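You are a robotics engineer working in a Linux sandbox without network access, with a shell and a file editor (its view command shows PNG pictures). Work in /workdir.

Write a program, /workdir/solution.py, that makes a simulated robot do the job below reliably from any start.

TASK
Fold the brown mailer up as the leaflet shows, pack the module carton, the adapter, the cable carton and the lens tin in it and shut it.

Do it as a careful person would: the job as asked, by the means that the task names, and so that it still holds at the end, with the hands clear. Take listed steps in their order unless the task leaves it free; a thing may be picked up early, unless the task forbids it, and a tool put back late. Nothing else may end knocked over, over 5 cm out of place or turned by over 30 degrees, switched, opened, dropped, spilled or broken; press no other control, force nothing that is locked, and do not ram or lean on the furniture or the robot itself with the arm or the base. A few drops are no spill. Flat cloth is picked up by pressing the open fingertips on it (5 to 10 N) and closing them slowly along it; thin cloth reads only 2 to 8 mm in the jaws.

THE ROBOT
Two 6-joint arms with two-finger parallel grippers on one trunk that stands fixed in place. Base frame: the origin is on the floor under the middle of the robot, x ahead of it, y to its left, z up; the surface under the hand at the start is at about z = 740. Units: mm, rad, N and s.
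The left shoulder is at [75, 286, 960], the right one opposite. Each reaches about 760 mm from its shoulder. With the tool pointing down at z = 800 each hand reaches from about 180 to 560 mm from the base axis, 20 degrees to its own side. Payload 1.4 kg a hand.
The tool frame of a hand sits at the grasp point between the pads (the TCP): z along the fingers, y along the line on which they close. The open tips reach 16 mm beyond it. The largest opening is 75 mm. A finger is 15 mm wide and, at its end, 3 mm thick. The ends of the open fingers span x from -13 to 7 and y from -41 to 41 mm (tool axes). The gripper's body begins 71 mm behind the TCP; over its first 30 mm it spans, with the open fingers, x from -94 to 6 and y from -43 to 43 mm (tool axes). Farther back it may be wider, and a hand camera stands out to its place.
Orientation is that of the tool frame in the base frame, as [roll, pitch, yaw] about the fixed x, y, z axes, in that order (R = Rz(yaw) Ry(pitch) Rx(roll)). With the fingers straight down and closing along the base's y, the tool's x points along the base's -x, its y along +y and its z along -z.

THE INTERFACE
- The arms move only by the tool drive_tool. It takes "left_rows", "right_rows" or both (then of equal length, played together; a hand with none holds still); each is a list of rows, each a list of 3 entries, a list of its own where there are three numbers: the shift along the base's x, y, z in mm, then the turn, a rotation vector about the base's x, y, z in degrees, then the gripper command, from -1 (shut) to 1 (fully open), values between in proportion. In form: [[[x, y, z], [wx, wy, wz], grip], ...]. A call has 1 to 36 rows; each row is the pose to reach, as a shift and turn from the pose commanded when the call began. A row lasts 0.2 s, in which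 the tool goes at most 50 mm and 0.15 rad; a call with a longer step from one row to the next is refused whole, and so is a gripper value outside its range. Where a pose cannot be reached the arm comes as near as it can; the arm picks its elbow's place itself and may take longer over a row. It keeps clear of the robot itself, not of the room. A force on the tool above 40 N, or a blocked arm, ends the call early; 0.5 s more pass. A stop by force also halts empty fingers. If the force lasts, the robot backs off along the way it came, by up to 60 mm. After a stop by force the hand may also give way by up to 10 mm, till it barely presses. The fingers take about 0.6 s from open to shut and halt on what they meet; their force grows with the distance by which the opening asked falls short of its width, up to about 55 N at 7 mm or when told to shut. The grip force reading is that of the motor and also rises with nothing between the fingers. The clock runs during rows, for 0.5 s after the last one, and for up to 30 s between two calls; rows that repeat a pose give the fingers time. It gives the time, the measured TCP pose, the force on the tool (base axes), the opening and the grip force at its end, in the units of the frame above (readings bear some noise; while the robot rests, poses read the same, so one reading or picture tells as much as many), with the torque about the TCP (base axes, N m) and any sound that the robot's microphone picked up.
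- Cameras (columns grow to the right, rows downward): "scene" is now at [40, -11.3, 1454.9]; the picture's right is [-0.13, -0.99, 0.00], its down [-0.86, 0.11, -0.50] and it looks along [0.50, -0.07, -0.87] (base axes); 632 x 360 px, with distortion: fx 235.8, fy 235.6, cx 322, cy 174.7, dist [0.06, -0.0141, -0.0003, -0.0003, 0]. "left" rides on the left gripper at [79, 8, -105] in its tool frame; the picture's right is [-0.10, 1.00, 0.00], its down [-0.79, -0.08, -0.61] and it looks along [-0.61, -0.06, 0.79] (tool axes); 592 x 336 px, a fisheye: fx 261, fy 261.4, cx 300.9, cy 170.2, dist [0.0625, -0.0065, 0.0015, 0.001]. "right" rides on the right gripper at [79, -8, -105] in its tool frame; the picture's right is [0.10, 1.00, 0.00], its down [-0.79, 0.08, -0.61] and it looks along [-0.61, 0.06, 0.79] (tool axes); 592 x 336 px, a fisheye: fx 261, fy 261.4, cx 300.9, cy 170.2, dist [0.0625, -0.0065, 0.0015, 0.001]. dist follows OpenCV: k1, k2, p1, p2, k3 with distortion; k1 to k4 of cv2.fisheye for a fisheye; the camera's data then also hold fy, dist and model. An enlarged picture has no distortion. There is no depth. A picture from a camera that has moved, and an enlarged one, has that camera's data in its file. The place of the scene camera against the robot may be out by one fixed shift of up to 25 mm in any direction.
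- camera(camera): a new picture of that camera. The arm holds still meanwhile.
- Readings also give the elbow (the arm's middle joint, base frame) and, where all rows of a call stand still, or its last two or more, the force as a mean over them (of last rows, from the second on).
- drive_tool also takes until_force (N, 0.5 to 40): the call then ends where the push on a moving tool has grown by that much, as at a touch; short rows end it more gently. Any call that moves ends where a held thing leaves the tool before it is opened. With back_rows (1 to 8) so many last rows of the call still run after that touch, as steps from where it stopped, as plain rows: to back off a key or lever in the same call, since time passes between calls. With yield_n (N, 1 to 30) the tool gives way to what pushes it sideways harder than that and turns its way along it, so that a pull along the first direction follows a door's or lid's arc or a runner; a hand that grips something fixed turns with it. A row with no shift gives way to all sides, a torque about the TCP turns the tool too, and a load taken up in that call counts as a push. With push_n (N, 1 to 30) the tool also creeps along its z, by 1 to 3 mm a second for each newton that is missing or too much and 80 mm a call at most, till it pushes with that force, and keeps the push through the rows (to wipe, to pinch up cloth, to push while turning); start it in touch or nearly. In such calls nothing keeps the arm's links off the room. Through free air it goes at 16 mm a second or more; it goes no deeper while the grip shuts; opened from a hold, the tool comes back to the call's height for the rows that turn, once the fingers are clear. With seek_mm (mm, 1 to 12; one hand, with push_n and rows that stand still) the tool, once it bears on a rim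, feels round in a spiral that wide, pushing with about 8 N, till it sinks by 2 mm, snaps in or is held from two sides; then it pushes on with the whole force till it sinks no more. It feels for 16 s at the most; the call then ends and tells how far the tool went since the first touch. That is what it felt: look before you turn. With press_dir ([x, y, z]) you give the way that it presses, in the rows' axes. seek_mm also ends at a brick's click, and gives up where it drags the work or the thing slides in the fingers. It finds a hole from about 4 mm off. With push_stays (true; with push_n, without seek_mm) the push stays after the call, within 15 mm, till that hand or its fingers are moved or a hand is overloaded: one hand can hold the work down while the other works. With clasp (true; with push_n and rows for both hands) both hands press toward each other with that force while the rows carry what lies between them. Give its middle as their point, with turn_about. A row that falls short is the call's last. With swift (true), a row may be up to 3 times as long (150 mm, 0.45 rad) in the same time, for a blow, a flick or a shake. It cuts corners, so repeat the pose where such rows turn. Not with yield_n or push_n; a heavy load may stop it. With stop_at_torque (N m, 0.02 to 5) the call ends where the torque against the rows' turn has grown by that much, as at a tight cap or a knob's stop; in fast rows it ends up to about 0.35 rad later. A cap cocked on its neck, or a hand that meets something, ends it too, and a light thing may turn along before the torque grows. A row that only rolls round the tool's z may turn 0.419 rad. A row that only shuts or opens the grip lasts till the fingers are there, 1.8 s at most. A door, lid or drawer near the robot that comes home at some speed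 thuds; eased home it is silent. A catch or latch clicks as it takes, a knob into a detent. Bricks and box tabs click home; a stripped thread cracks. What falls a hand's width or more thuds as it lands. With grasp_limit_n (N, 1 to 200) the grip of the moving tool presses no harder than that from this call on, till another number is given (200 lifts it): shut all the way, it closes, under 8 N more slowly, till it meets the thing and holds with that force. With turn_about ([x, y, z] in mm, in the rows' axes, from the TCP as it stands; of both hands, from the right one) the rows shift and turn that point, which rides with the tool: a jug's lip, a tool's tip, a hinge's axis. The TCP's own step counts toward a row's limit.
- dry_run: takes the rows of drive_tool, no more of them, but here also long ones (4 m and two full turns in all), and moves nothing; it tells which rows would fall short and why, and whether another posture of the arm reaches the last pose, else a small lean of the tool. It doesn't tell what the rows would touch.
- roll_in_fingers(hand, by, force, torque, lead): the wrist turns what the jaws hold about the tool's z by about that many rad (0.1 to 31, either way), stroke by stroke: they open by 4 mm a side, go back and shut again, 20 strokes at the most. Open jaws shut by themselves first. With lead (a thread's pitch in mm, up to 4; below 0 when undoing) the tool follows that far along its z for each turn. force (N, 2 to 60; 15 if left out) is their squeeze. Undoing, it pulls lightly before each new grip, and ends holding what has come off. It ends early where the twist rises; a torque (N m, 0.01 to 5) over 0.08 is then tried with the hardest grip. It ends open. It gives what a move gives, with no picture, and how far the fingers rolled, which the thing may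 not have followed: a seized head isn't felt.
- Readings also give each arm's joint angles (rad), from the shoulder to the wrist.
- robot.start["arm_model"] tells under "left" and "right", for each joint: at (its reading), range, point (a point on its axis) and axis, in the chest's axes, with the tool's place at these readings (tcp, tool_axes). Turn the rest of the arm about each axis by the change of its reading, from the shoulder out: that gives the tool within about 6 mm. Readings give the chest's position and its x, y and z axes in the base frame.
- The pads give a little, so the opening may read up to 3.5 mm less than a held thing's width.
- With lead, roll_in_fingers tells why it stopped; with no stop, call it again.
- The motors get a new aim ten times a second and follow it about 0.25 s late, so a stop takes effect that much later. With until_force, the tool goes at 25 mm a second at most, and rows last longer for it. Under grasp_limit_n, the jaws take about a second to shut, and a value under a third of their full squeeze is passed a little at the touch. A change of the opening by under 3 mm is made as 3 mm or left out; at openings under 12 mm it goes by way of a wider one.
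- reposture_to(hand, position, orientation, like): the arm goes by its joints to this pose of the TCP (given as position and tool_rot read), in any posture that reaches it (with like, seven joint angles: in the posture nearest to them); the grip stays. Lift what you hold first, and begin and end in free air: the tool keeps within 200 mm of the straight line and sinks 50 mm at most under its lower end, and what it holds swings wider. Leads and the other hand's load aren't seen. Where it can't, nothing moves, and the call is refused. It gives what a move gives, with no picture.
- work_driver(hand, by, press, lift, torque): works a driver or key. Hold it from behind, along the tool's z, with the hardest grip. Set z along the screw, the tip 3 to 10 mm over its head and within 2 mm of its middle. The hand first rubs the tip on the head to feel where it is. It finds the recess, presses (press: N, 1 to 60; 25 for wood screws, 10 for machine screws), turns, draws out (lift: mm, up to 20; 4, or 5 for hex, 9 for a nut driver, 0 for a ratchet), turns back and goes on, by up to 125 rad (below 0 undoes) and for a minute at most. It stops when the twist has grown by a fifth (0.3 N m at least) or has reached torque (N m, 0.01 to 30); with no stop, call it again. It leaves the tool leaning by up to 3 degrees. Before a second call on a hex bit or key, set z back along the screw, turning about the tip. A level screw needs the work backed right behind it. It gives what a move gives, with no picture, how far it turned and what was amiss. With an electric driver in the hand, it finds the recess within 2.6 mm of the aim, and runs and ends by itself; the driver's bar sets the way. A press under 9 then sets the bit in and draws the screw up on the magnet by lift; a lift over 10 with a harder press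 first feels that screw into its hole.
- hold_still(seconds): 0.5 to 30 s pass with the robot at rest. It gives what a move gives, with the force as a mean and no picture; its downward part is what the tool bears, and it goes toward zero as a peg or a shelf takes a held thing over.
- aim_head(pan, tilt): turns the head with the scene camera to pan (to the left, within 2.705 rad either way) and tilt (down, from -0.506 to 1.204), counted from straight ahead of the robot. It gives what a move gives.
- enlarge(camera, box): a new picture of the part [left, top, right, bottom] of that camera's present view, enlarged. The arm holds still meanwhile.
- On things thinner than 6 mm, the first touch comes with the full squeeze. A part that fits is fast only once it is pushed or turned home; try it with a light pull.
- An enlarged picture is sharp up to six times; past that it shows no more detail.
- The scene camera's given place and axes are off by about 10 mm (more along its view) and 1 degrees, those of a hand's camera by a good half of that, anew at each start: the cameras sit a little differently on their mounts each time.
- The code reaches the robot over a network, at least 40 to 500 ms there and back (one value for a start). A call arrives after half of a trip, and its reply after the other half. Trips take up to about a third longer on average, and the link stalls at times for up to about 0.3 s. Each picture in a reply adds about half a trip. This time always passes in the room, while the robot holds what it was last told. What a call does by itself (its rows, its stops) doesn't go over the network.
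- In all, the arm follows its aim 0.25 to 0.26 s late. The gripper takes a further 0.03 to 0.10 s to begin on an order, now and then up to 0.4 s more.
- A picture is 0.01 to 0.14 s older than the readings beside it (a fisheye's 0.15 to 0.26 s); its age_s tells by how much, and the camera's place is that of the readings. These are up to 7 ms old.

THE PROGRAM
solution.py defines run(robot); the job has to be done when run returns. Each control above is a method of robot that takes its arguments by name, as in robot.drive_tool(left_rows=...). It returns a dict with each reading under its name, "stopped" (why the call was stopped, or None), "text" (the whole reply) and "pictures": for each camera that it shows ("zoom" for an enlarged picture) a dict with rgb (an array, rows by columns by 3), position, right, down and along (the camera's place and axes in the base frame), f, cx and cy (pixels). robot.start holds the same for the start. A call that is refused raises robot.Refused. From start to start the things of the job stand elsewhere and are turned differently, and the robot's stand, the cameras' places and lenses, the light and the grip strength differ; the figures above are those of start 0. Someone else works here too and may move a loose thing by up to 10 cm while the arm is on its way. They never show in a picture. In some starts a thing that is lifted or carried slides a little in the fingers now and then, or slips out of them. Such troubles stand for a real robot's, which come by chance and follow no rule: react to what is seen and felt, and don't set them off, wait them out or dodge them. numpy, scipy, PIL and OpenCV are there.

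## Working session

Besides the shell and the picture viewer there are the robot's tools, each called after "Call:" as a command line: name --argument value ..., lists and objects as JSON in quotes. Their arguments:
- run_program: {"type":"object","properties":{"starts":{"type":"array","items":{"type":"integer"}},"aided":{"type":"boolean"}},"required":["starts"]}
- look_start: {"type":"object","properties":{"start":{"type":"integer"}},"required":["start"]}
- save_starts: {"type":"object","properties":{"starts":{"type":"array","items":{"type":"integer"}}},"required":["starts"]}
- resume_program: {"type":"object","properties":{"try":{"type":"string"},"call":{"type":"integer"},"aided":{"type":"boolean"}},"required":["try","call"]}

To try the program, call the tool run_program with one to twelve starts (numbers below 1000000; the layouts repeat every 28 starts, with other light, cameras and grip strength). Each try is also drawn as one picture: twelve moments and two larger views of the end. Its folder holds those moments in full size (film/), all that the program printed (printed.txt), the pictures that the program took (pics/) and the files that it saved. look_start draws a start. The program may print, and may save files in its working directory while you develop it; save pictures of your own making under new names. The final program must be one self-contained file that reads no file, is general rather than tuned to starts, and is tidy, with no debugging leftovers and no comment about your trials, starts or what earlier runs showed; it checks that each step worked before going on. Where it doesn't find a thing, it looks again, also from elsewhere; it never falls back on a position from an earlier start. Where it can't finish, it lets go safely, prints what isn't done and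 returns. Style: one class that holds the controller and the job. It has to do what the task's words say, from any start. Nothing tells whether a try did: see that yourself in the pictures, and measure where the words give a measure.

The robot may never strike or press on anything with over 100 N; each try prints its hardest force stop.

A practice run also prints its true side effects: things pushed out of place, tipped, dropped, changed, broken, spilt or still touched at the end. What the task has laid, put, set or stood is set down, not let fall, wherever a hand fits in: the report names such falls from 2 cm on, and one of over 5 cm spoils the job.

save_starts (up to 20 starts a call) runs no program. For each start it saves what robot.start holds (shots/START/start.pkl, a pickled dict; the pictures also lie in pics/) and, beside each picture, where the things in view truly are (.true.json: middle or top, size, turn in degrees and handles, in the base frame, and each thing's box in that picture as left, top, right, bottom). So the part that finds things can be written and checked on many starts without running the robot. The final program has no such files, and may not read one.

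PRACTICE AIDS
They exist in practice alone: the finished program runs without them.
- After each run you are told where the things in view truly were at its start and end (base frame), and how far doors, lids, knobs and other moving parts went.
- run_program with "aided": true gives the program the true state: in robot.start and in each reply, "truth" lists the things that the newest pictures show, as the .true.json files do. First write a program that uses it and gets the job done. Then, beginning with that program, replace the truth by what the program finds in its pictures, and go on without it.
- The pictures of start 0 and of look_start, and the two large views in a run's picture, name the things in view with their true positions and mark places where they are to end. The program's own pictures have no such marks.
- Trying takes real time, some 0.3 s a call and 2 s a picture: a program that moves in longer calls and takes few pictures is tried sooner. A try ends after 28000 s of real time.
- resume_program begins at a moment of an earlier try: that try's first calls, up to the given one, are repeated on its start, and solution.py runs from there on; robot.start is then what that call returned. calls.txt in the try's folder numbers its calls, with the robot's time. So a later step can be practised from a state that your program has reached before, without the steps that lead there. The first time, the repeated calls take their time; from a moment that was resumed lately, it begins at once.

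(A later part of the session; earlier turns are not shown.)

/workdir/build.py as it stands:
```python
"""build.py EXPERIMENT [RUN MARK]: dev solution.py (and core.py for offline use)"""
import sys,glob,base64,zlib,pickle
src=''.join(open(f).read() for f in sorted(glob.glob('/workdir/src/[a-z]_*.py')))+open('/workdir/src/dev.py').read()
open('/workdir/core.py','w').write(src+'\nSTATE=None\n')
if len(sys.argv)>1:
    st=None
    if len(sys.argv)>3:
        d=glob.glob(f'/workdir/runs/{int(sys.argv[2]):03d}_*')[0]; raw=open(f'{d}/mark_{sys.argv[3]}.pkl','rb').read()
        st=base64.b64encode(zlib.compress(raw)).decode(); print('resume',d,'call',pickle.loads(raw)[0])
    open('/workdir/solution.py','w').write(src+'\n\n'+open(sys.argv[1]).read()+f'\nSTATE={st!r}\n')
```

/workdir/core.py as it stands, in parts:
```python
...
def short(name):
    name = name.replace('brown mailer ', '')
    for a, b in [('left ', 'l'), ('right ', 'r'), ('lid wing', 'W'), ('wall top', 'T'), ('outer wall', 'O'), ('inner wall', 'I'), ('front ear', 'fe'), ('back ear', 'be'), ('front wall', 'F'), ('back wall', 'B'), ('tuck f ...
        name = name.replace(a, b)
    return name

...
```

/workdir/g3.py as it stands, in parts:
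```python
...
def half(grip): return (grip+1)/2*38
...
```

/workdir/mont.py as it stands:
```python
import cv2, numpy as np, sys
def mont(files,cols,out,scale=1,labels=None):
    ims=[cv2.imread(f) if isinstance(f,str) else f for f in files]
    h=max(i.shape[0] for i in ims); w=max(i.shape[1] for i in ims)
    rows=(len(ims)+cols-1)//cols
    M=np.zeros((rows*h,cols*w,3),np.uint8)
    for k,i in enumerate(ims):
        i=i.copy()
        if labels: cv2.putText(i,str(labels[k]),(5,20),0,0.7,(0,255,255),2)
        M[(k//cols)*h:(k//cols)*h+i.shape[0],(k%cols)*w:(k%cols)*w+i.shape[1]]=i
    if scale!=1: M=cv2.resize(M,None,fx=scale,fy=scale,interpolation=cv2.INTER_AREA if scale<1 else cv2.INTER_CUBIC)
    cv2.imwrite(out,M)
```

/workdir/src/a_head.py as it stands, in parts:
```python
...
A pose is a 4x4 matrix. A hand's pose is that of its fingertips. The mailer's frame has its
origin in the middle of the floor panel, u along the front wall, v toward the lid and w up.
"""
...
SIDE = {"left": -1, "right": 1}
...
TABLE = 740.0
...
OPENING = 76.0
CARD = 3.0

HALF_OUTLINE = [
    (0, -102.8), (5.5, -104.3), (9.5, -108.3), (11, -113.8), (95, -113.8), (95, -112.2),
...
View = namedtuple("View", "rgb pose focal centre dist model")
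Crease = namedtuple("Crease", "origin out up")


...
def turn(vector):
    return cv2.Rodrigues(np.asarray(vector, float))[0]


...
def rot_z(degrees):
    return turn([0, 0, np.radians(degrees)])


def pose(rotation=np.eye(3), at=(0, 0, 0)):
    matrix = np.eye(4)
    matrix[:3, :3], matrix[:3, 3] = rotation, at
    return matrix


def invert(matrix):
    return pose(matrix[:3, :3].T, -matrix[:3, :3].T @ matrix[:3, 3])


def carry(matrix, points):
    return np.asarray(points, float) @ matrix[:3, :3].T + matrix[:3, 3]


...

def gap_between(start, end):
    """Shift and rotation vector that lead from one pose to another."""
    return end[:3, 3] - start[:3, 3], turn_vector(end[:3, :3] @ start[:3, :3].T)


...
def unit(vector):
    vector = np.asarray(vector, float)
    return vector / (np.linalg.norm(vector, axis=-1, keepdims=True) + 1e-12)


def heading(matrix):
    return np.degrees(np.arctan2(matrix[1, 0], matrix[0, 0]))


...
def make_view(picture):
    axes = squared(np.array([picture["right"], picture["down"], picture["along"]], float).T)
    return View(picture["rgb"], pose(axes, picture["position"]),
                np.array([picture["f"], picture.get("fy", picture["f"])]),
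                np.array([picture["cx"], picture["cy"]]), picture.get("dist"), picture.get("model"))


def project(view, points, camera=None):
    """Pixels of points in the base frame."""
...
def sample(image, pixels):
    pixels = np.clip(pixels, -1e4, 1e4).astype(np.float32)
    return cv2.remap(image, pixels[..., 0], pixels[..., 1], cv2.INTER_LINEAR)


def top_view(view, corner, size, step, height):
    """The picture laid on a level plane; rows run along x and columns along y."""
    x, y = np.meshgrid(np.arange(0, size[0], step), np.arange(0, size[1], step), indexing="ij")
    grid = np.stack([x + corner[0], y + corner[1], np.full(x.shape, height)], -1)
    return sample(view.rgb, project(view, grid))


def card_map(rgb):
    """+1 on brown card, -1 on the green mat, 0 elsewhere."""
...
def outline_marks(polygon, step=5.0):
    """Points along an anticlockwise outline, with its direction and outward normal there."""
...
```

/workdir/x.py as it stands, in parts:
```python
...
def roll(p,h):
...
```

```bash
cd /workdir && python3 - <<'EOF'
import pickle,glob,json,numpy as np
from core import short
out=[]
for d in sorted(glob.glob('runs/0[2-5]*_start4')):
    try: L=pickle.load(open(d+'/log.pkl','rb'))
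    except Exception: continue
    Z=[l for l in L if l[1]=='enlarge']; P=sorted(glob.glob(d+'/pics/*_zoom.png'))
    if not Z: continue
    P=P[-len(Z):]
    for l,f in zip(Z,P):
        T=l[3].get('truth',[]); A={short(x['name']):x['now'] for x in T if 'now' in x}; m=[x for x in T if x['name']=='brown mailer']
        if not m: continue
        far=min(abs(l[3].get(h+'_position',[0,999])[1]) for h in('left','right'))
        out.append((f,A,m[0])); print(f[5:],m[0]['centre'],m[0]['yaw'],' '.join(f'{k}={v:.0f}' for k,v in sorted(A.items()) if abs(v)>3))
pickle.dump(out,open('tmp/zooms.pkl','wb'))
EOF
```

```text
023_start4/pics/119_zoom.png [410.0, -19.0, 742.0] -89.0 
024_start4/pics/114_zoom.png [418.0, -15.0, 742.0] -89.0 lfe=-9 rfe=-9
025_start4/pics/173_zoom.png [422.0, -14.0, 741.0] -86.0 lfe=-9
026_start4/pics/141_zoom.png [418.0, -15.0, 741.0] -89.0 B=80 F=78 lbe=-9 lfe=-9 rbe=78 rfe=85
026_start4/pics/176_zoom.png [418.0, -16.0, 741.0] -89.0 lfe=-9 rfe=85
027_start4/pics/181_zoom.png [418.0, -16.0, 741.0] -89.0 lfe=-9 rI=68 rO=52 rT=33 rfe=85
029_start4/pics/188_zoom.png [418.0, -16.0, 741.0] -89.0 lfe=-9 rfe=85
033_start4/pics/216_zoom.png [418.0, -16.0, 741.0] -89.0 lfe=-9 rT=63 rfe=85
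034_start4/pics/216_zoom.png [418.0, -16.0, 741.0] -89.0 lfe=-9 rfe=85
036_start4/pics/216_zoom.png [418.0, -16.0, 741.0] -89.0 lfe=-9 rfe=85
037_start4/pics/217_zoom.png [418.0, -16.0, 741.0] -89.0 lfe=-9 rI=7 rT=39 rfe=85
039_start4/pics/223_zoom.png [418.0, -16.0, 741.0] -90.0 lfe=-9 rI=67 rO=51 rT=28 rfe=85
040_start4/pics/183_zoom.png [418.0, -16.0, 741.0] -89.0 lfe=-9 rI=34 rO=51 rT=61 rfe=87
041_start4/pics/190_zoom.png [418.0, -16.0, 741.0] -89.0 lfe=-9 rI=99 rO=90 rT=80 rfe=90
042_start4/pics/269_zoom.png [419.0, -16.0, 741.0] -90.0 lI=70 lT=44 lfe=83 rI=109 rO=90 rT=70 rfe=90
043_start4/pics/267_zoom.png [419.0, -16.0, 741.0] -89.0 lT=84 lfe=90 rfe=86
044_start4/pics/268_zoom.png [419.0, -15.0, 741.0] -89.0 lT=84 lfe=90 rT=4 rfe=87
045_start4/pics/273_zoom.png [418.0, -15.0, 741.0] -90.0 rI=92 rO=90 rT=89 rbe=90 rfe=90
046_start4/pics/336_zoom.png [490.0, -18.0, 820.0] -89.0 lW=77 rI=91 rO=90 rT=88 rW=85 rbe=90 rfe=90
047_start4/pics/342_zoom.png [485.0, -14.0, 741.0] -90.0 lT=84 rI=91 rO=90 rT=88 rW=87
048_start4/pics/344_zoom.png [419.0, -17.0, 741.0] -89.0 lT=94 lW=77 rI=91 rO=90 rT=88 rW=87 rfe=90
049_start4/pics/332_zoom.png [420.0, -17.0, 742.0] -89.0 lO=90 lT=84 lW=89 rI=85 rO=90 rT=95 rW=57
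051_start4/pics/338_zoom.png [422.0, -20.0, 741.0] -88.0 K=46 lT=84 lW=95 rI=91 rO=90 rT=88 rW=100
052_start4/pics/004_zoom.png [469.0, -13.0, 741.0] -95.0 
```

```bash
cd /workdir && cat > src/aa_card.py <<'EOF'

# ---------------------------------------------------------------- the mailer in any state of folding

def both_sides(half):
    return half + [(-u, v) for u, v in half[::-1]]


def make_panels():
    """Each panel on the flat blank, after the one that it hangs on."""
    ear = [(95, 59.3), (142.8, 59.3), (146.3, 63), (146.3, 96.4), (121.6, 110.4), (95, 112.3)]
    wing = [(87.3, 117.3), (102.8, 122.2), (120.2, 138.6), (135.6, 163.4), (135.6, 200.6), (87.3, 217.8)]
    table = {"floor": (None, (0, 0), (0, 1), both_sides([(98.2, -56.5), (98.2, 56.5)])),
             "front wall": ("floor", (0, -56.5), (0, -1), both_sides([(95, -113.8), (95, -56.5)])),
             "back wall": ("floor", (0, 56.5), (0, 1), both_sides([(95, 56.5), (95, 114.7)])),
             "lid": ("back wall", (0, 114.7), (0, 1), both_sides([(87.3, 114.7), (87.3, 224.2)])),
             "tuck": ("lid", (0, 224.2), (0, 1), both_sides([(82.3, 224.2), (82.3, 254), (76, 270), (61, 276.2)]))}
    for hand, s in SIDE.items():
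        for name, parent, hinge, corners in [
                ("front ear", "front wall", 95, np.multiply(ear, (1, -1))),
                ("back ear", "back wall", 95, ear),
                ("wing", "lid", 87.3, wing),
                ("outer wall", "floor", 98.2, [(98.2, -58), (156.2, -58), (156.2, 58), (98.2, 58)]),
                ("wall top", f"{hand} outer wall", 156.2, [(156.2, -53.7), (163.1, -53.7), (163.1, 53.7), (156.2, 53.7)]),
                ("inner wall", f"{hand} wall top", 163.1, [(163.1, -53.6), (218, -50.8), (218, 50.8), (163.1, 53.6)])]:
            table[f"{hand} {name}"] = (parent, (s * hinge, 0), (s, 0), np.multiply(corners, (s, 1)))
    panels = {}
    for name, (parent, hinge, out, corners) in table.items():
        corners = np.array(corners, float)
        corners = corners[cv2.convexHull(corners.astype(np.float32), returnPoints=False).ravel()]
        points, along, _ = outline_marks(corners, 4.0)
        normals = unit(np.roll(corners, -1, 0) - corners) @ [[0, -1], [1, 0]]
        faces = np.array([[0, 0, CARD / 2], [0, 0, -CARD / 2]])
        panels[name] = Panel(parent, Crease(np.r_[hinge, 0.0], np.r_[out, 0.0], UP),
                             np.c_[normals, -(normals * corners).sum(1)],
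                             np.vstack([points + face for face in faces]), np.vstack([along, along]))
    return panels


PANELS = make_panels()


def panel_poses(box, folds):
    poses = {None: box}
    for name, panel in PANELS.items():
        origin, out, up = panel.crease
        rotation = turn(np.radians(folds.get(name, 0)) * np.cross(out, up))
        poses[name] = poses[panel.parent] @ pose(rotation, origin - rotation @ origin)
    return poses


def hanging_on(names):
    """These panels and all that fold along with them."""
    names = list(names)
    for name, panel in PANELS.items():
        if panel.parent in names and name not in names:
            names.append(name)
    return names


def seen_rims(view, poses, names):
    """Pixels on the rims of these panels that no card hides, with the rims' normals there
    and the length of rim that each stands for."""
    points = np.vstack([carry(poses[name], PANELS[name].rim) for name in names])
    along = np.vstack([PANELS[name].along @ poses[name][:3, :3].T for name in names])
    for name, panel in PANELS.items():
        back = invert(poses[name])
        local, eye = carry(back, points), carry(back, view.pose[:3, 3])
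        face = np.sign(eye[2]) * (CARD / 2 - 0.2)
        share = (face - local[:, 2]) / (eye[2] - local[:, 2] + 1e-9)
        crossing = local[:, :2] + share[:, None] * (eye - local)[:, :2]
        clear = (share < 0) | ((crossing @ panel.sides[:, :2].T + panel.sides[:, 2]).max(1) > -0.3)
        points, along = points[clear], along[clear]
    pixels = project(view, points)
    tangent = project(view, points + along) - pixels
    return pixels, unit(tangent[:, ::-1] * (1, -1)), np.linalg.norm(tangent, axis=1)


def edge_map(view, blur):
    """The gradients of brightness and of hue, in multiples of that at a faint edge."""
    r, g, _ = np.moveaxis(view.rgb.astype(np.float32) + 20, -1, 0)
    layers = cv2.GaussianBlur(np.dstack([np.log(r + g), 2 * np.log(r / g)]), (0, 0), blur)
    return np.dstack([cv2.Scharr(layers, -1, 1, 0), cv2.Scharr(layers, -1, 0, 1)]) * (blur + 0.5) / 32 / 0.05


def rim_score(view, edges, poses, names, taken=None):
    """How well the picture bears out the rims of these panels, apart from those already taken."""
    pixels, normal, length = seen_rims(view, poses, names)
    if not len(pixels):
        return 0.0
    slope = sample(edges, pixels[None])[0]
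    strength = np.linalg.norm(slope[:, :2] * normal[:, :1] + slope[:, 2:] * normal[:, 1:], axis=1)
    free = 1 if taken is None else 1 - sample(taken, pixels[None])[0]
    return (free * length * (strength / (1 + strength) - 0.3)).sum()


def taken_map(view, poses, names):
    taken = np.zeros(view.rgb.shape[:2], np.float32)
    for pixel in seen_rims(view, poses, names)[0]:
        cv2.circle(taken, np.int32(np.round(np.clip(pixel, -99, 9999))).tolist(), 3, 1, -1)
    return taken
EOF
python3 - <<'EOF'
a=open('/workdir/src/a_head.py').read()
a=a.replace('''Crease = namedtuple("Crease", "origin out up")''','''Crease = namedtuple("Crease", "origin out up")
Panel = namedtuple("Panel", "parent crease sides rim along")''').replace("CARD = 3.0\n","CARD = 3.0\nUP = np.array([0, 0, 1.0])\n")
open('/workdir/src/a_head.py','w').write(a)
b=open('/workdir/build.py').read().replace("'/workdir/src/[a-z]_*.py'","'/workdir/src/[a-z]*_*.py'")
open('/workdir/build.py','w').write(b)
EOF
python3 build.py; cat > vz.py <<'EOF'
from core import *
import pickle,json,time
from mont import mont
np.set_printoptions(precision=1,suppress=True,linewidth=200)
LONG={short(n if n!='tuck' else 'tuck flap').replace('wing','W'):n for n in PANELS}
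def folds(**k): return {LONG[a]:b for a,b in k.items()}
def load(f,fix):
    d=json.load(open(f[:-3]+'json')); d['rgb']=cv2.imread(f)[...,::-1].copy(); v=make_view(d); return v._replace(pose=v.pose@fix)
def draw(v,box,F,k=2):
    im=cv2.resize(v.rgb[...,::-1],None,fx=k,fy=k,interpolation=cv2.INTER_CUBIC)
    for p in seen_rims(v,panel_poses(box,F),list(PANELS))[0]: cv2.circle(im,np.int32((p+0.5)*k*16-8).tolist(),10,(255,255,0),-1,cv2.LINE_AA,4)
    return im
TRAY=dict(F=89,B=89,L=2,lfe=90,rfe=90,lbe=90,rbe=90,lO=90,lT=88,lI=92,rO=90,rT=88,rI=92)
EOF
cat > t.py <<'EOF'
from vz import *
fix=pickle.load(open('tmp/cal4.pkl','rb'))['head_fix']
v=load('runs/045_start4/pics/273_zoom.png',fix); box=pose(rot_z(-89.7),(426,-15,741.5))
im=draw(v,box,folds(**TRAY),3); cv2.imwrite('tmp/a.png',im[:860,400:1520])
EOF
python3 t.py; python3 -c "
import pickle
L=pickle.load(open('runs/045_start4/log.pkl','rb'))
k={}
for l in L:
  for x in l[3].get('truth',[]):
    if 'now' in x: k[x['name'][13:]]=(x['now'],x['pivot'],l[0])
for a in k.items(): print(a)"
```

```text
('left wall top', (83.8, [418.0, 83.0, 799.0], 223))
('front wall', (89.3, [362.0, -16.0, 741.0], 222))
('left inner wall', (95.4, [418.0, 77.0, 800.0], 223))
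('lid', (3.1, [476.0, -15.0, 799.0], 222))
('left outer wall', (89.5, [418.0, 83.0, 741.0], 223))
('back wall', (89.1, [475.0, -15.0, 741.0], 222))
('left lid wing', (-1.3, [473.0, 72.0, 853.0], 225))
('right inner wall', (91.5, [419.0, -107.0, 800.0], 225))
('right lid wing', (-0.2, [474.0, -102.0, 853.0], 225))
('right wall top', (88.8, [419.0, -114.0, 799.0], 225))
('right front ear', (89.5, [362.0, -111.0, 771.0], 225))
('right outer wall', (89.6, [419.0, -114.0, 741.0], 225))
('right back ear', (89.5, [476.0, -110.0, 771.0], 225))
('tuck flap', (-0.1, [472.0, -15.0, 909.0], 222))
```

View /workdir/tmp/a.png

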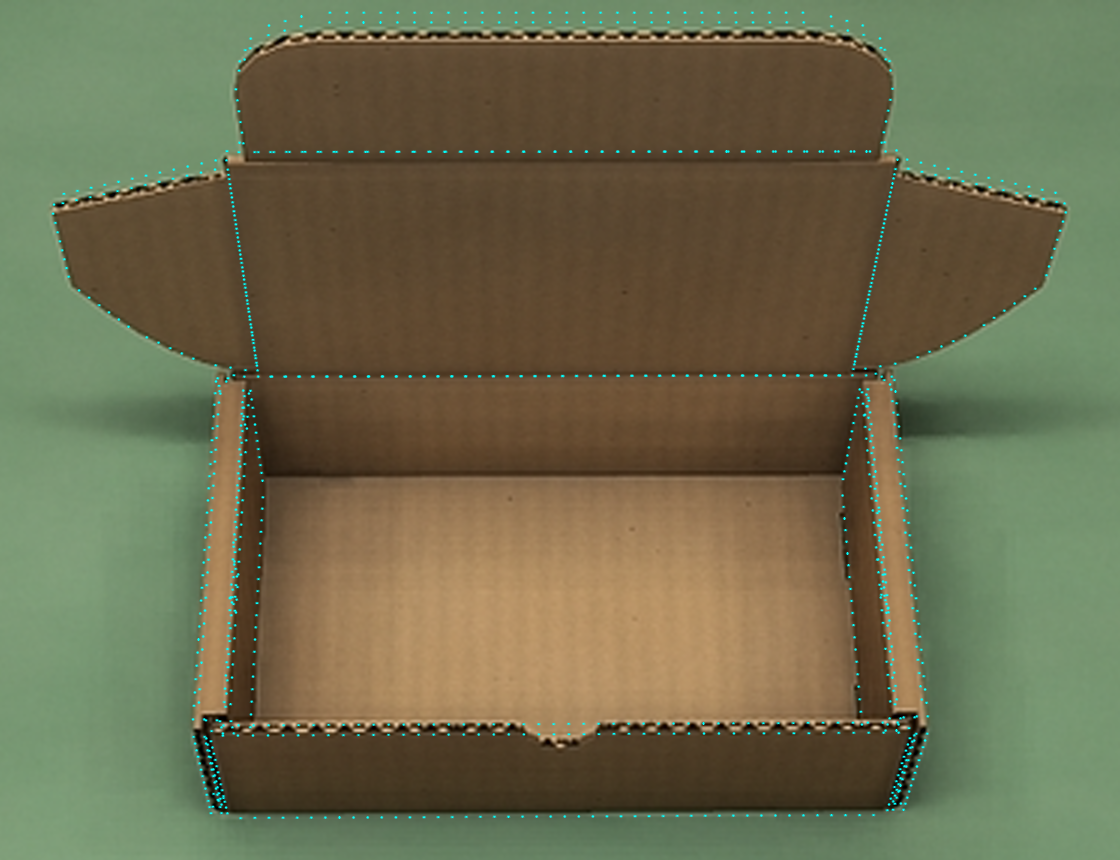

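```bash
cd /workdir && python3 - <<'EOF'
a=open('src/aa_card.py').read()
a=a.replace('''        faces = np.array([[0, 0, CARD / 2], [0, 0, -CARD / 2]])
        panels[name] = Panel(parent, Crease(np.r_[hinge, 0.0], np.r_[out, 0.0], UP),
                             np.c_[normals, -(normals * corners).sum(1)],
                             np.vstack([points + face for face in faces]), np.vstack([along, along]))
''','''        crease = Crease(np.r_[hinge, 0.0], np.r_[out, 0.0], UP)
        inset = np.outer(np.abs((points - crease.origin) @ crease.out) < 0.1, crease.out)
        panels[name] = Panel(parent, crease, np.c_[corners, 0 * corners[:, 0]],
                             np.c_[normals, -(normals * corners).sum(1)],
                             np.vstack([points + (UP + inset) * CARD / 2, points - UP * CARD / 2]),
                             np.vstack([along, along]))
''')
a+='''

def match_shadow(view, box, folds, turns, reach):
    """The mailer's rough pose near the given one, by matching its shape with the brown in the picture."""
    step, half, eye = 4.0, 75, view.pose[:3, 3]
    corner = box[:2, 3] - reach - half * step
    brown = np.maximum(card_map(top_view(view, corner, [2 * (reach + half * step)] * 2, step, TABLE)), 0)
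    best = (0, box)
    for yaw in turns:
        turned, shape = box @ pose(rot_z(yaw)), np.zeros((2 * half + 1,) * 2, np.float32)
        poses = panel_poses(turned, folds)
        for name, panel in PANELS.items():
            rays = carry(poses[name], panel.corners) - eye
            cast = eye + rays * (TABLE - eye[2]) / rays[:, 2:] - box[:3, 3]
            cv2.fillConvexPoly(shape, np.int32(np.round(cast[:, 1::-1] / step)) + half, 1)
        score = cv2.matchTemplate(brown, 2 * shape - cv2.dilate(shape, np.ones((11, 11))), cv2.TM_CCORR) / shape.sum()
        if score.max() > best[0]:
            cell = np.array(np.unravel_index(score.argmax(), score.shape))
            best = (score.max(), pose(turned[:3, :3], (*((cell + half) * step + corner), box[2, 3])))
    return best


def climb(score, start, steps):
    """Steps along one axis at a time, with ever shorter steps, to where the score is highest."""
    place, best = np.array(start, float), score(start)
    for step in (np.diag(steps), np.diag(steps) / 3):
        for _ in range(12):
            value, index = max((score(place + move), i) for i, move in enumerate([*step, *-step]))
            if value <= best:
                break
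            place, best = place + [*step, *-step][index], value
    return place


def fit_mailer(view, box, folds, loose):
    """The mailer's pose, and the folds of the loose panels, each within the range given for it."""
    folds, unsure = dict(folds), hanging_on(loose)
    for blur in (3.0, 1.5, 0.8):
        edges = edge_map(view, blur)
        names = [name for name in PANELS if blur < 1 or name not in unsure]
        move = climb(lambda x: rim_score(view, edges, panel_poses(box @ slide(*x), folds), names),
                     np.zeros(3), np.array([1, 1, 0.5]) * blur)
        box = box @ slide(*move)
        for name, (low, high) in loose.items() if blur < 2 else ():
            moving = [n for n in hanging_on([name]) if n == name or blur < 1 or n not in hanging_on(set(loose) & set(hanging_on([name])[1:]))]
            others = [n for n in PANELS if n not in (unsure if blur > 1 else moving)]
            taken = taken_map(view, panel_poses(box, folds), others)
            trials = np.arange(low, high + 1, 2.5) if blur > 1 else folds[name] + np.arange(-4, 4.1, 0.5)
            folds[name] = max(trials, key=lambda fold: rim_score(
                view, edges, panel_poses(box, {**folds, name: fold}), moving, taken))
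    return box, folds
'''
open('src/aa_card.py','w').write(a)
a=open('src/a_head.py').read()
a=a.replace('"parent crease sides rim along"','"parent crease corners sides rim along"')
a=a.replace('''def gap_between(''','''def slide(u, v, degrees):
    return pose(rot_z(degrees), (u, v, 0))


def gap_between(''')
open('src/a_head.py','w').write(a)
EOF
python3 build.py; cat > t.py <<'EOF'
from vz import *
fix=pickle.load(open('tmp/cal4.pkl','rb'))['head_fix']
W=dict(F=80,B=80,L=2); E=dict(W,lfe=80,rfe=80,lbe=80,rbe=80)
ims=[]
for f,F,loose in [('024_start4/pics/114',W,dict(F=(40,120),B=(40,120))),('026_start4/pics/141',dict(W,rbe=80,rfe=80),dict(F=(40,120),B=(40,120),rfe=(-15,130),rbe=(-15,130),lfe=(-15,130),lbe=(-15,130))),
  ('043_start4/pics/267',dict(TRAY,rO=0,rT=0,rI=0),dict(F=(40,120),B=(40,120),rfe=(-15,130),rbe=(-15,130),lO=(30,90),lI=(0,110))),
  ('042_start4/pics/269',TRAY,dict(lO=(30,90),lI=(0,110),rI=(0,110))),
  ('045_start4/pics/273',TRAY,dict(L=(-20,90),lW=(-15,150),rW=(-15,150),K=(-15,130),lI=(0,110),rI=(0,110))),
  ('049_start4/pics/332',TRAY,dict(L=(-20,90),lW=(-15,150),rW=(-15,150),K=(-15,130))),
  ('048_start4/pics/344',TRAY,dict(L=(-20,90),lW=(-15,150),rW=(-15,150),K=(-15,130))),
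  ('051_start4/pics/338',dict(TRAY,L=80,K=90,lW=95,rW=95),dict(L=(-20,95),K=(-15,130)))]:
    v=load(f'runs/{f}_zoom.png',fix); box=pose(rot_z(-93),(440,-35,741.5)); t=time.time()
    sc,box=match_shadow(v,box,folds(**F),range(-12,13,3),60); b0=np.r_[box[:2,3],heading(box)]
    box,G=fit_mailer(v,box,folds(**F),folds(**loose))
    print(f[:3],round(sc,2),b0,np.r_[box[:2,3],heading(box)],{k:float(G[LONG[k]]) for k in loose},round(time.time()-t,1))
    ims.append(draw(v,box,G,1)[:320,60:580])
mont(ims,3,'tmp/a.png')
EOF
python3 t.py
```

```text
024 0.77 [424. -15. -90.] [425.8 -17.7 -89. ] {'F': 66.0, 'B': 90.0} 0.6
026 0.65 [424. -15. -87.] [426.1 -16.4 -89. ] {'F': 62.0, 'B': 119.5, 'rfe': 90.5, 'rbe': 48.0, 'lfe': -14.0, 'lbe': 52.0} 1.3
043 0.93 [424. -15. -87.] [428.5 -15.  -89. ] {'F': 64.5, 'B': 90.0, 'rfe': 90.5, 'rbe': 99.5, 'lO': 89.5, 'lI': 108.5} 1.2
042 0.91 [428. -11. -90.] [430.1 -15.5 -89.5] {'lO': 47.0, 'lI': 26.0, 'rI': 90.5} 0.7
045 0.92 [420. -11. -90.] [426.5 -15.  -89.7] {'L': -20.5, 'lW': 92.0, 'rW': 95.0, 'K': 60.0, 'lI': 91.0, 'rI': 91.0} 1.1
049 0.52 [380. -15. -87.] [403.6 -16.7 -89.1] {'L': -2.5, 'lW': 97.0, 'rW': 63.0, 'K': 41.0} 1.1
048 0.5 [380. -15. -87.] [402.6 -16.3 -89.4] {'L': -2.5, 'lW': 80.0, 'rW': 91.5, 'K': 40.0} 1.1
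051 0.8 [432. -15. -90.] [431.4 -19.  -88.4] {'L': 91.5, 'K': 69.0} 0.8
```

View /workdir/tmp/a.png

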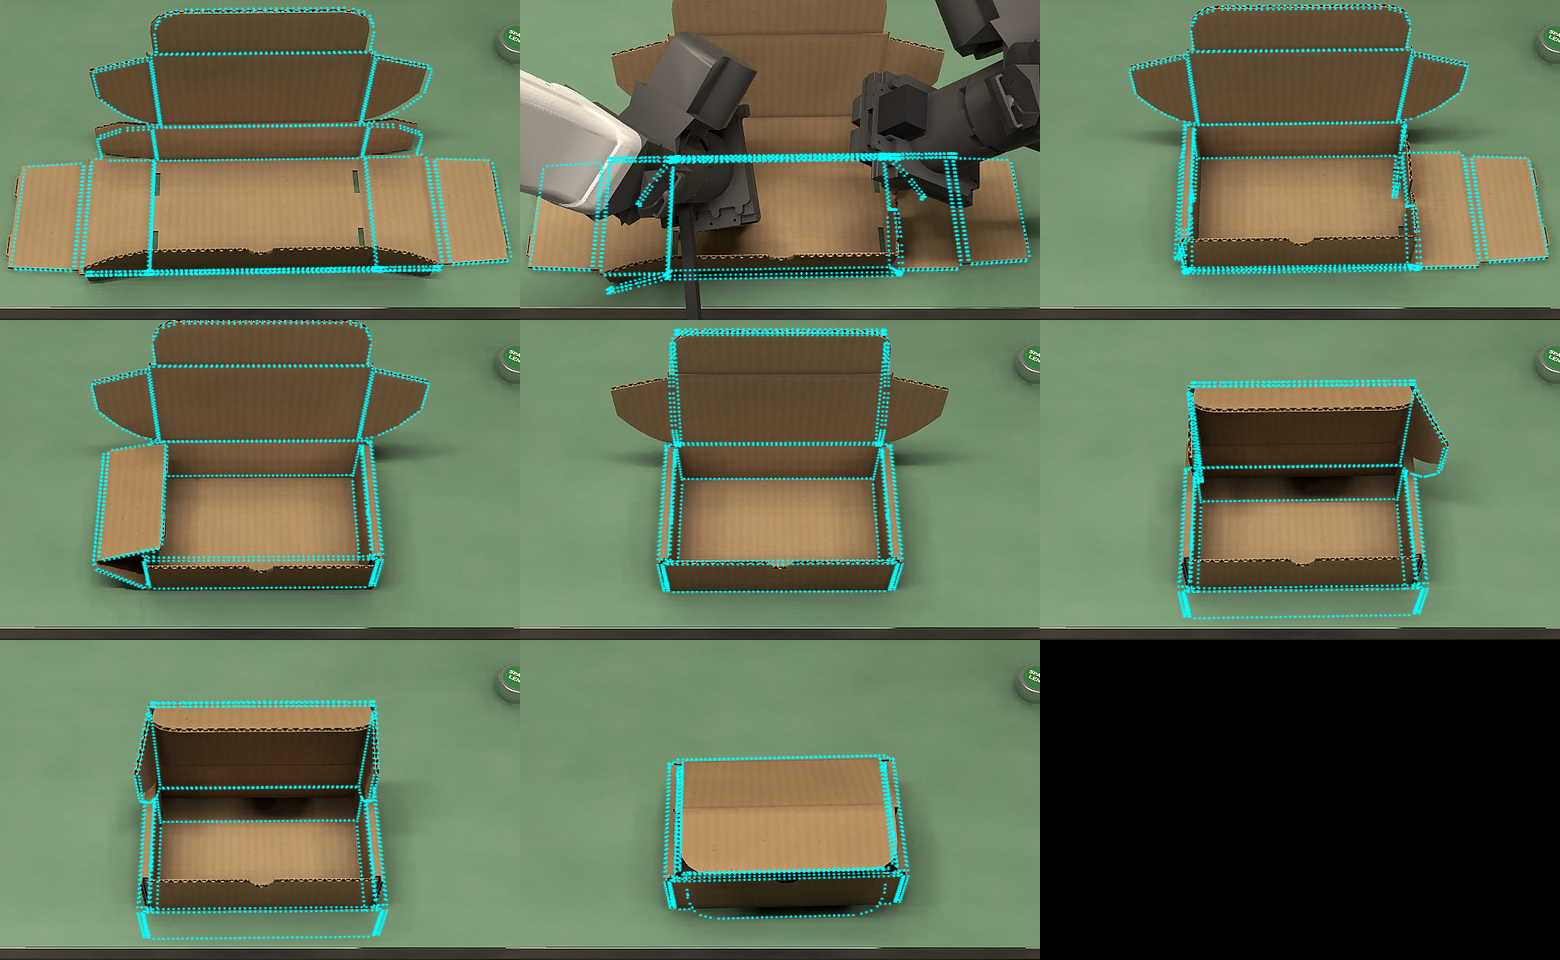

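```bash
cd /workdir && python3 - <<'EOF'
a=open('src/aa_card.py').read()
i=a.index('def edge_map('); j=a.index('def match_shadow(')
a=a[:i]+'''def make_judge(view, blur):
    """A function that tells how well the picture bears out a pose and state of the mailer."""
    r, g, _ = np.moveaxis(view.rgb.astype(np.float32) + 20, -1, 0)
    layers = cv2.GaussianBlur(np.dstack([np.log(r + g), 2 * np.log(r / g)]), (0, 0), blur)
    slopes = np.dstack([cv2.Scharr(layers, -1, 1, 0), cv2.Scharr(layers, -1, 0, 1)]) * (blur + 0.5) / 1.6
    kind = card_map(view.rgb)
    height, width = np.array(kind.shape) // 2

    def judge(box, folds, ignored=()):
        poses = panel_poses(box, folds)
        pixels, normal, length = seen_rims(view, poses, [name for name in PANELS if name not in ignored])
        if not len(pixels):
            return 0.0
        slope = sample(slopes, pixels[None])[0]
        strength = np.linalg.norm(slope[:, :2] * normal[:, :1] + slope[:, 2:] * normal[:, 1:], axis=1)
        column, row = np.clip(np.round(pixels / 2), 0, (width - 1, height - 1)).astype(int).T
        crowd = np.bincount(row * width + column, length, height * width).reshape(height, width)
        crowd = sample(cv2.GaussianBlur(crowd.astype(np.float32), (0, 0), 1.2), pixels[None] / 2)[0] * 6
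        score = (length / np.maximum(crowd, 1) * (strength / (1 + strength) - 0.3)).sum()
        if ignored:
            return score
        covered = np.zeros(kind.shape, np.uint8)
        for name, panel in PANELS.items():
            cv2.fillConvexPoly(covered, np.int32(project(view, carry(poses[name], panel.corners)) * 16), 1, 8, 4)
        return score + 0.01 * cv2.mean(kind, covered)[0] * cv2.countNonZero(covered)

    return judge


'''+a[j:]
i=a.index('def fit_mailer(')
a=a[:i]+'''def fit_mailer(view, box, folds, loose):
    """Score, pose and folds of the mailer; the folds of the loose panels are sought in their ranges."""
    folds = dict(folds)
    for blur in (3.0, 1.5):
        judge = make_judge(view, blur)
        box = box @ slide(*climb(lambda x: judge(box @ slide(*x), folds, hanging_on(loose)),
                                 np.zeros(3), np.array([1, 1, 0.5]) * blur))
    for _ in range(2):
        for name, (low, high) in loose.items():
            trials = [{name: fold} for fold in np.arange(low, high + 1, 2.5)]
            if name == "lid" and "tuck" in loose:
                trials = [{**trial, "tuck": fold} for trial in trials for fold in (folds["tuck"], 0, 20, 45, 70)]
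            folds.update(max(trials, key=lambda trial: judge(box, {**folds, **trial})))
    judge = make_judge(view, 0.8)

    def state(x):
        return box @ slide(*x[:3]), {**folds, **dict(zip(loose, x[3:]))}

    best = state(climb(lambda x: judge(*state(x)), [0, 0, 0, *(folds[name] for name in loose)],
                       [0.8, 0.8, 0.4] + [1.5] * len(loose)))
    return judge(*best), *best
'''
open('src/aa_card.py','w').write(a)
t=open('t.py').read()
t=t.replace("box,G=fit_mailer(v,box,folds(**F),folds(**loose))","F={**{k:0 for k in loose},**F}; sc,box,G=max((fit_mailer(v,b,folds(**F),folds(**loose)) for b in (box,pose(rot_z(-92),(430,-20,741.5)))),key=lambda r:r[0])").replace("float(G[LONG[k]])","round(G[LONG[k]])")
open('t.py','w').write(t)
EOF
python3 build.py; python3 t.py
```

```text
024 1138.61 [424. -15. -90.] [426.9 -14.3 -89. ] {'F': 82, 'B': 90} 3.0
026 919.07 [424. -15. -87.] [426.6 -14.4 -89. ] {'F': 77, 'B': 83, 'rfe': 86, 'rbe': 50, 'lfe': -9, 'lbe': -6} 10.6
043 1090.22 [424. -15. -87.] [427.9 -15.3 -88.9] {'F': 90, 'B': 90, 'rfe': 87, 'rbe': 88, 'lO': 90, 'lI': 91} 11.0
042 889.28 [428. -11. -90.] [430.2 -15.7 -89.5] {'lO': 47, 'lI': 26, 'rI': 90} 5.5
045 919.56 [420. -11. -90.] [426.  -14.7 -89.7] {'L': 2, 'lW': 1, 'rW': 2, 'K': 6, 'lI': 90, 'rI': 92} 16.8
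049 629.02 [380. -15. -87.] [428.8 -16.4 -88.9] {'L': 20, 'lW': 92, 'rW': 46, 'K': 0} 14.3
048 625.82 [380. -15. -87.] [428.1 -15.9 -89.4] {'L': 20, 'lW': 72, 'rW': 88, 'K': -2} 12.6
051 465.08 [432. -15. -90.] [431.4 -19.5 -88.5] {'L': 55, 'K': 40} 8.3
```

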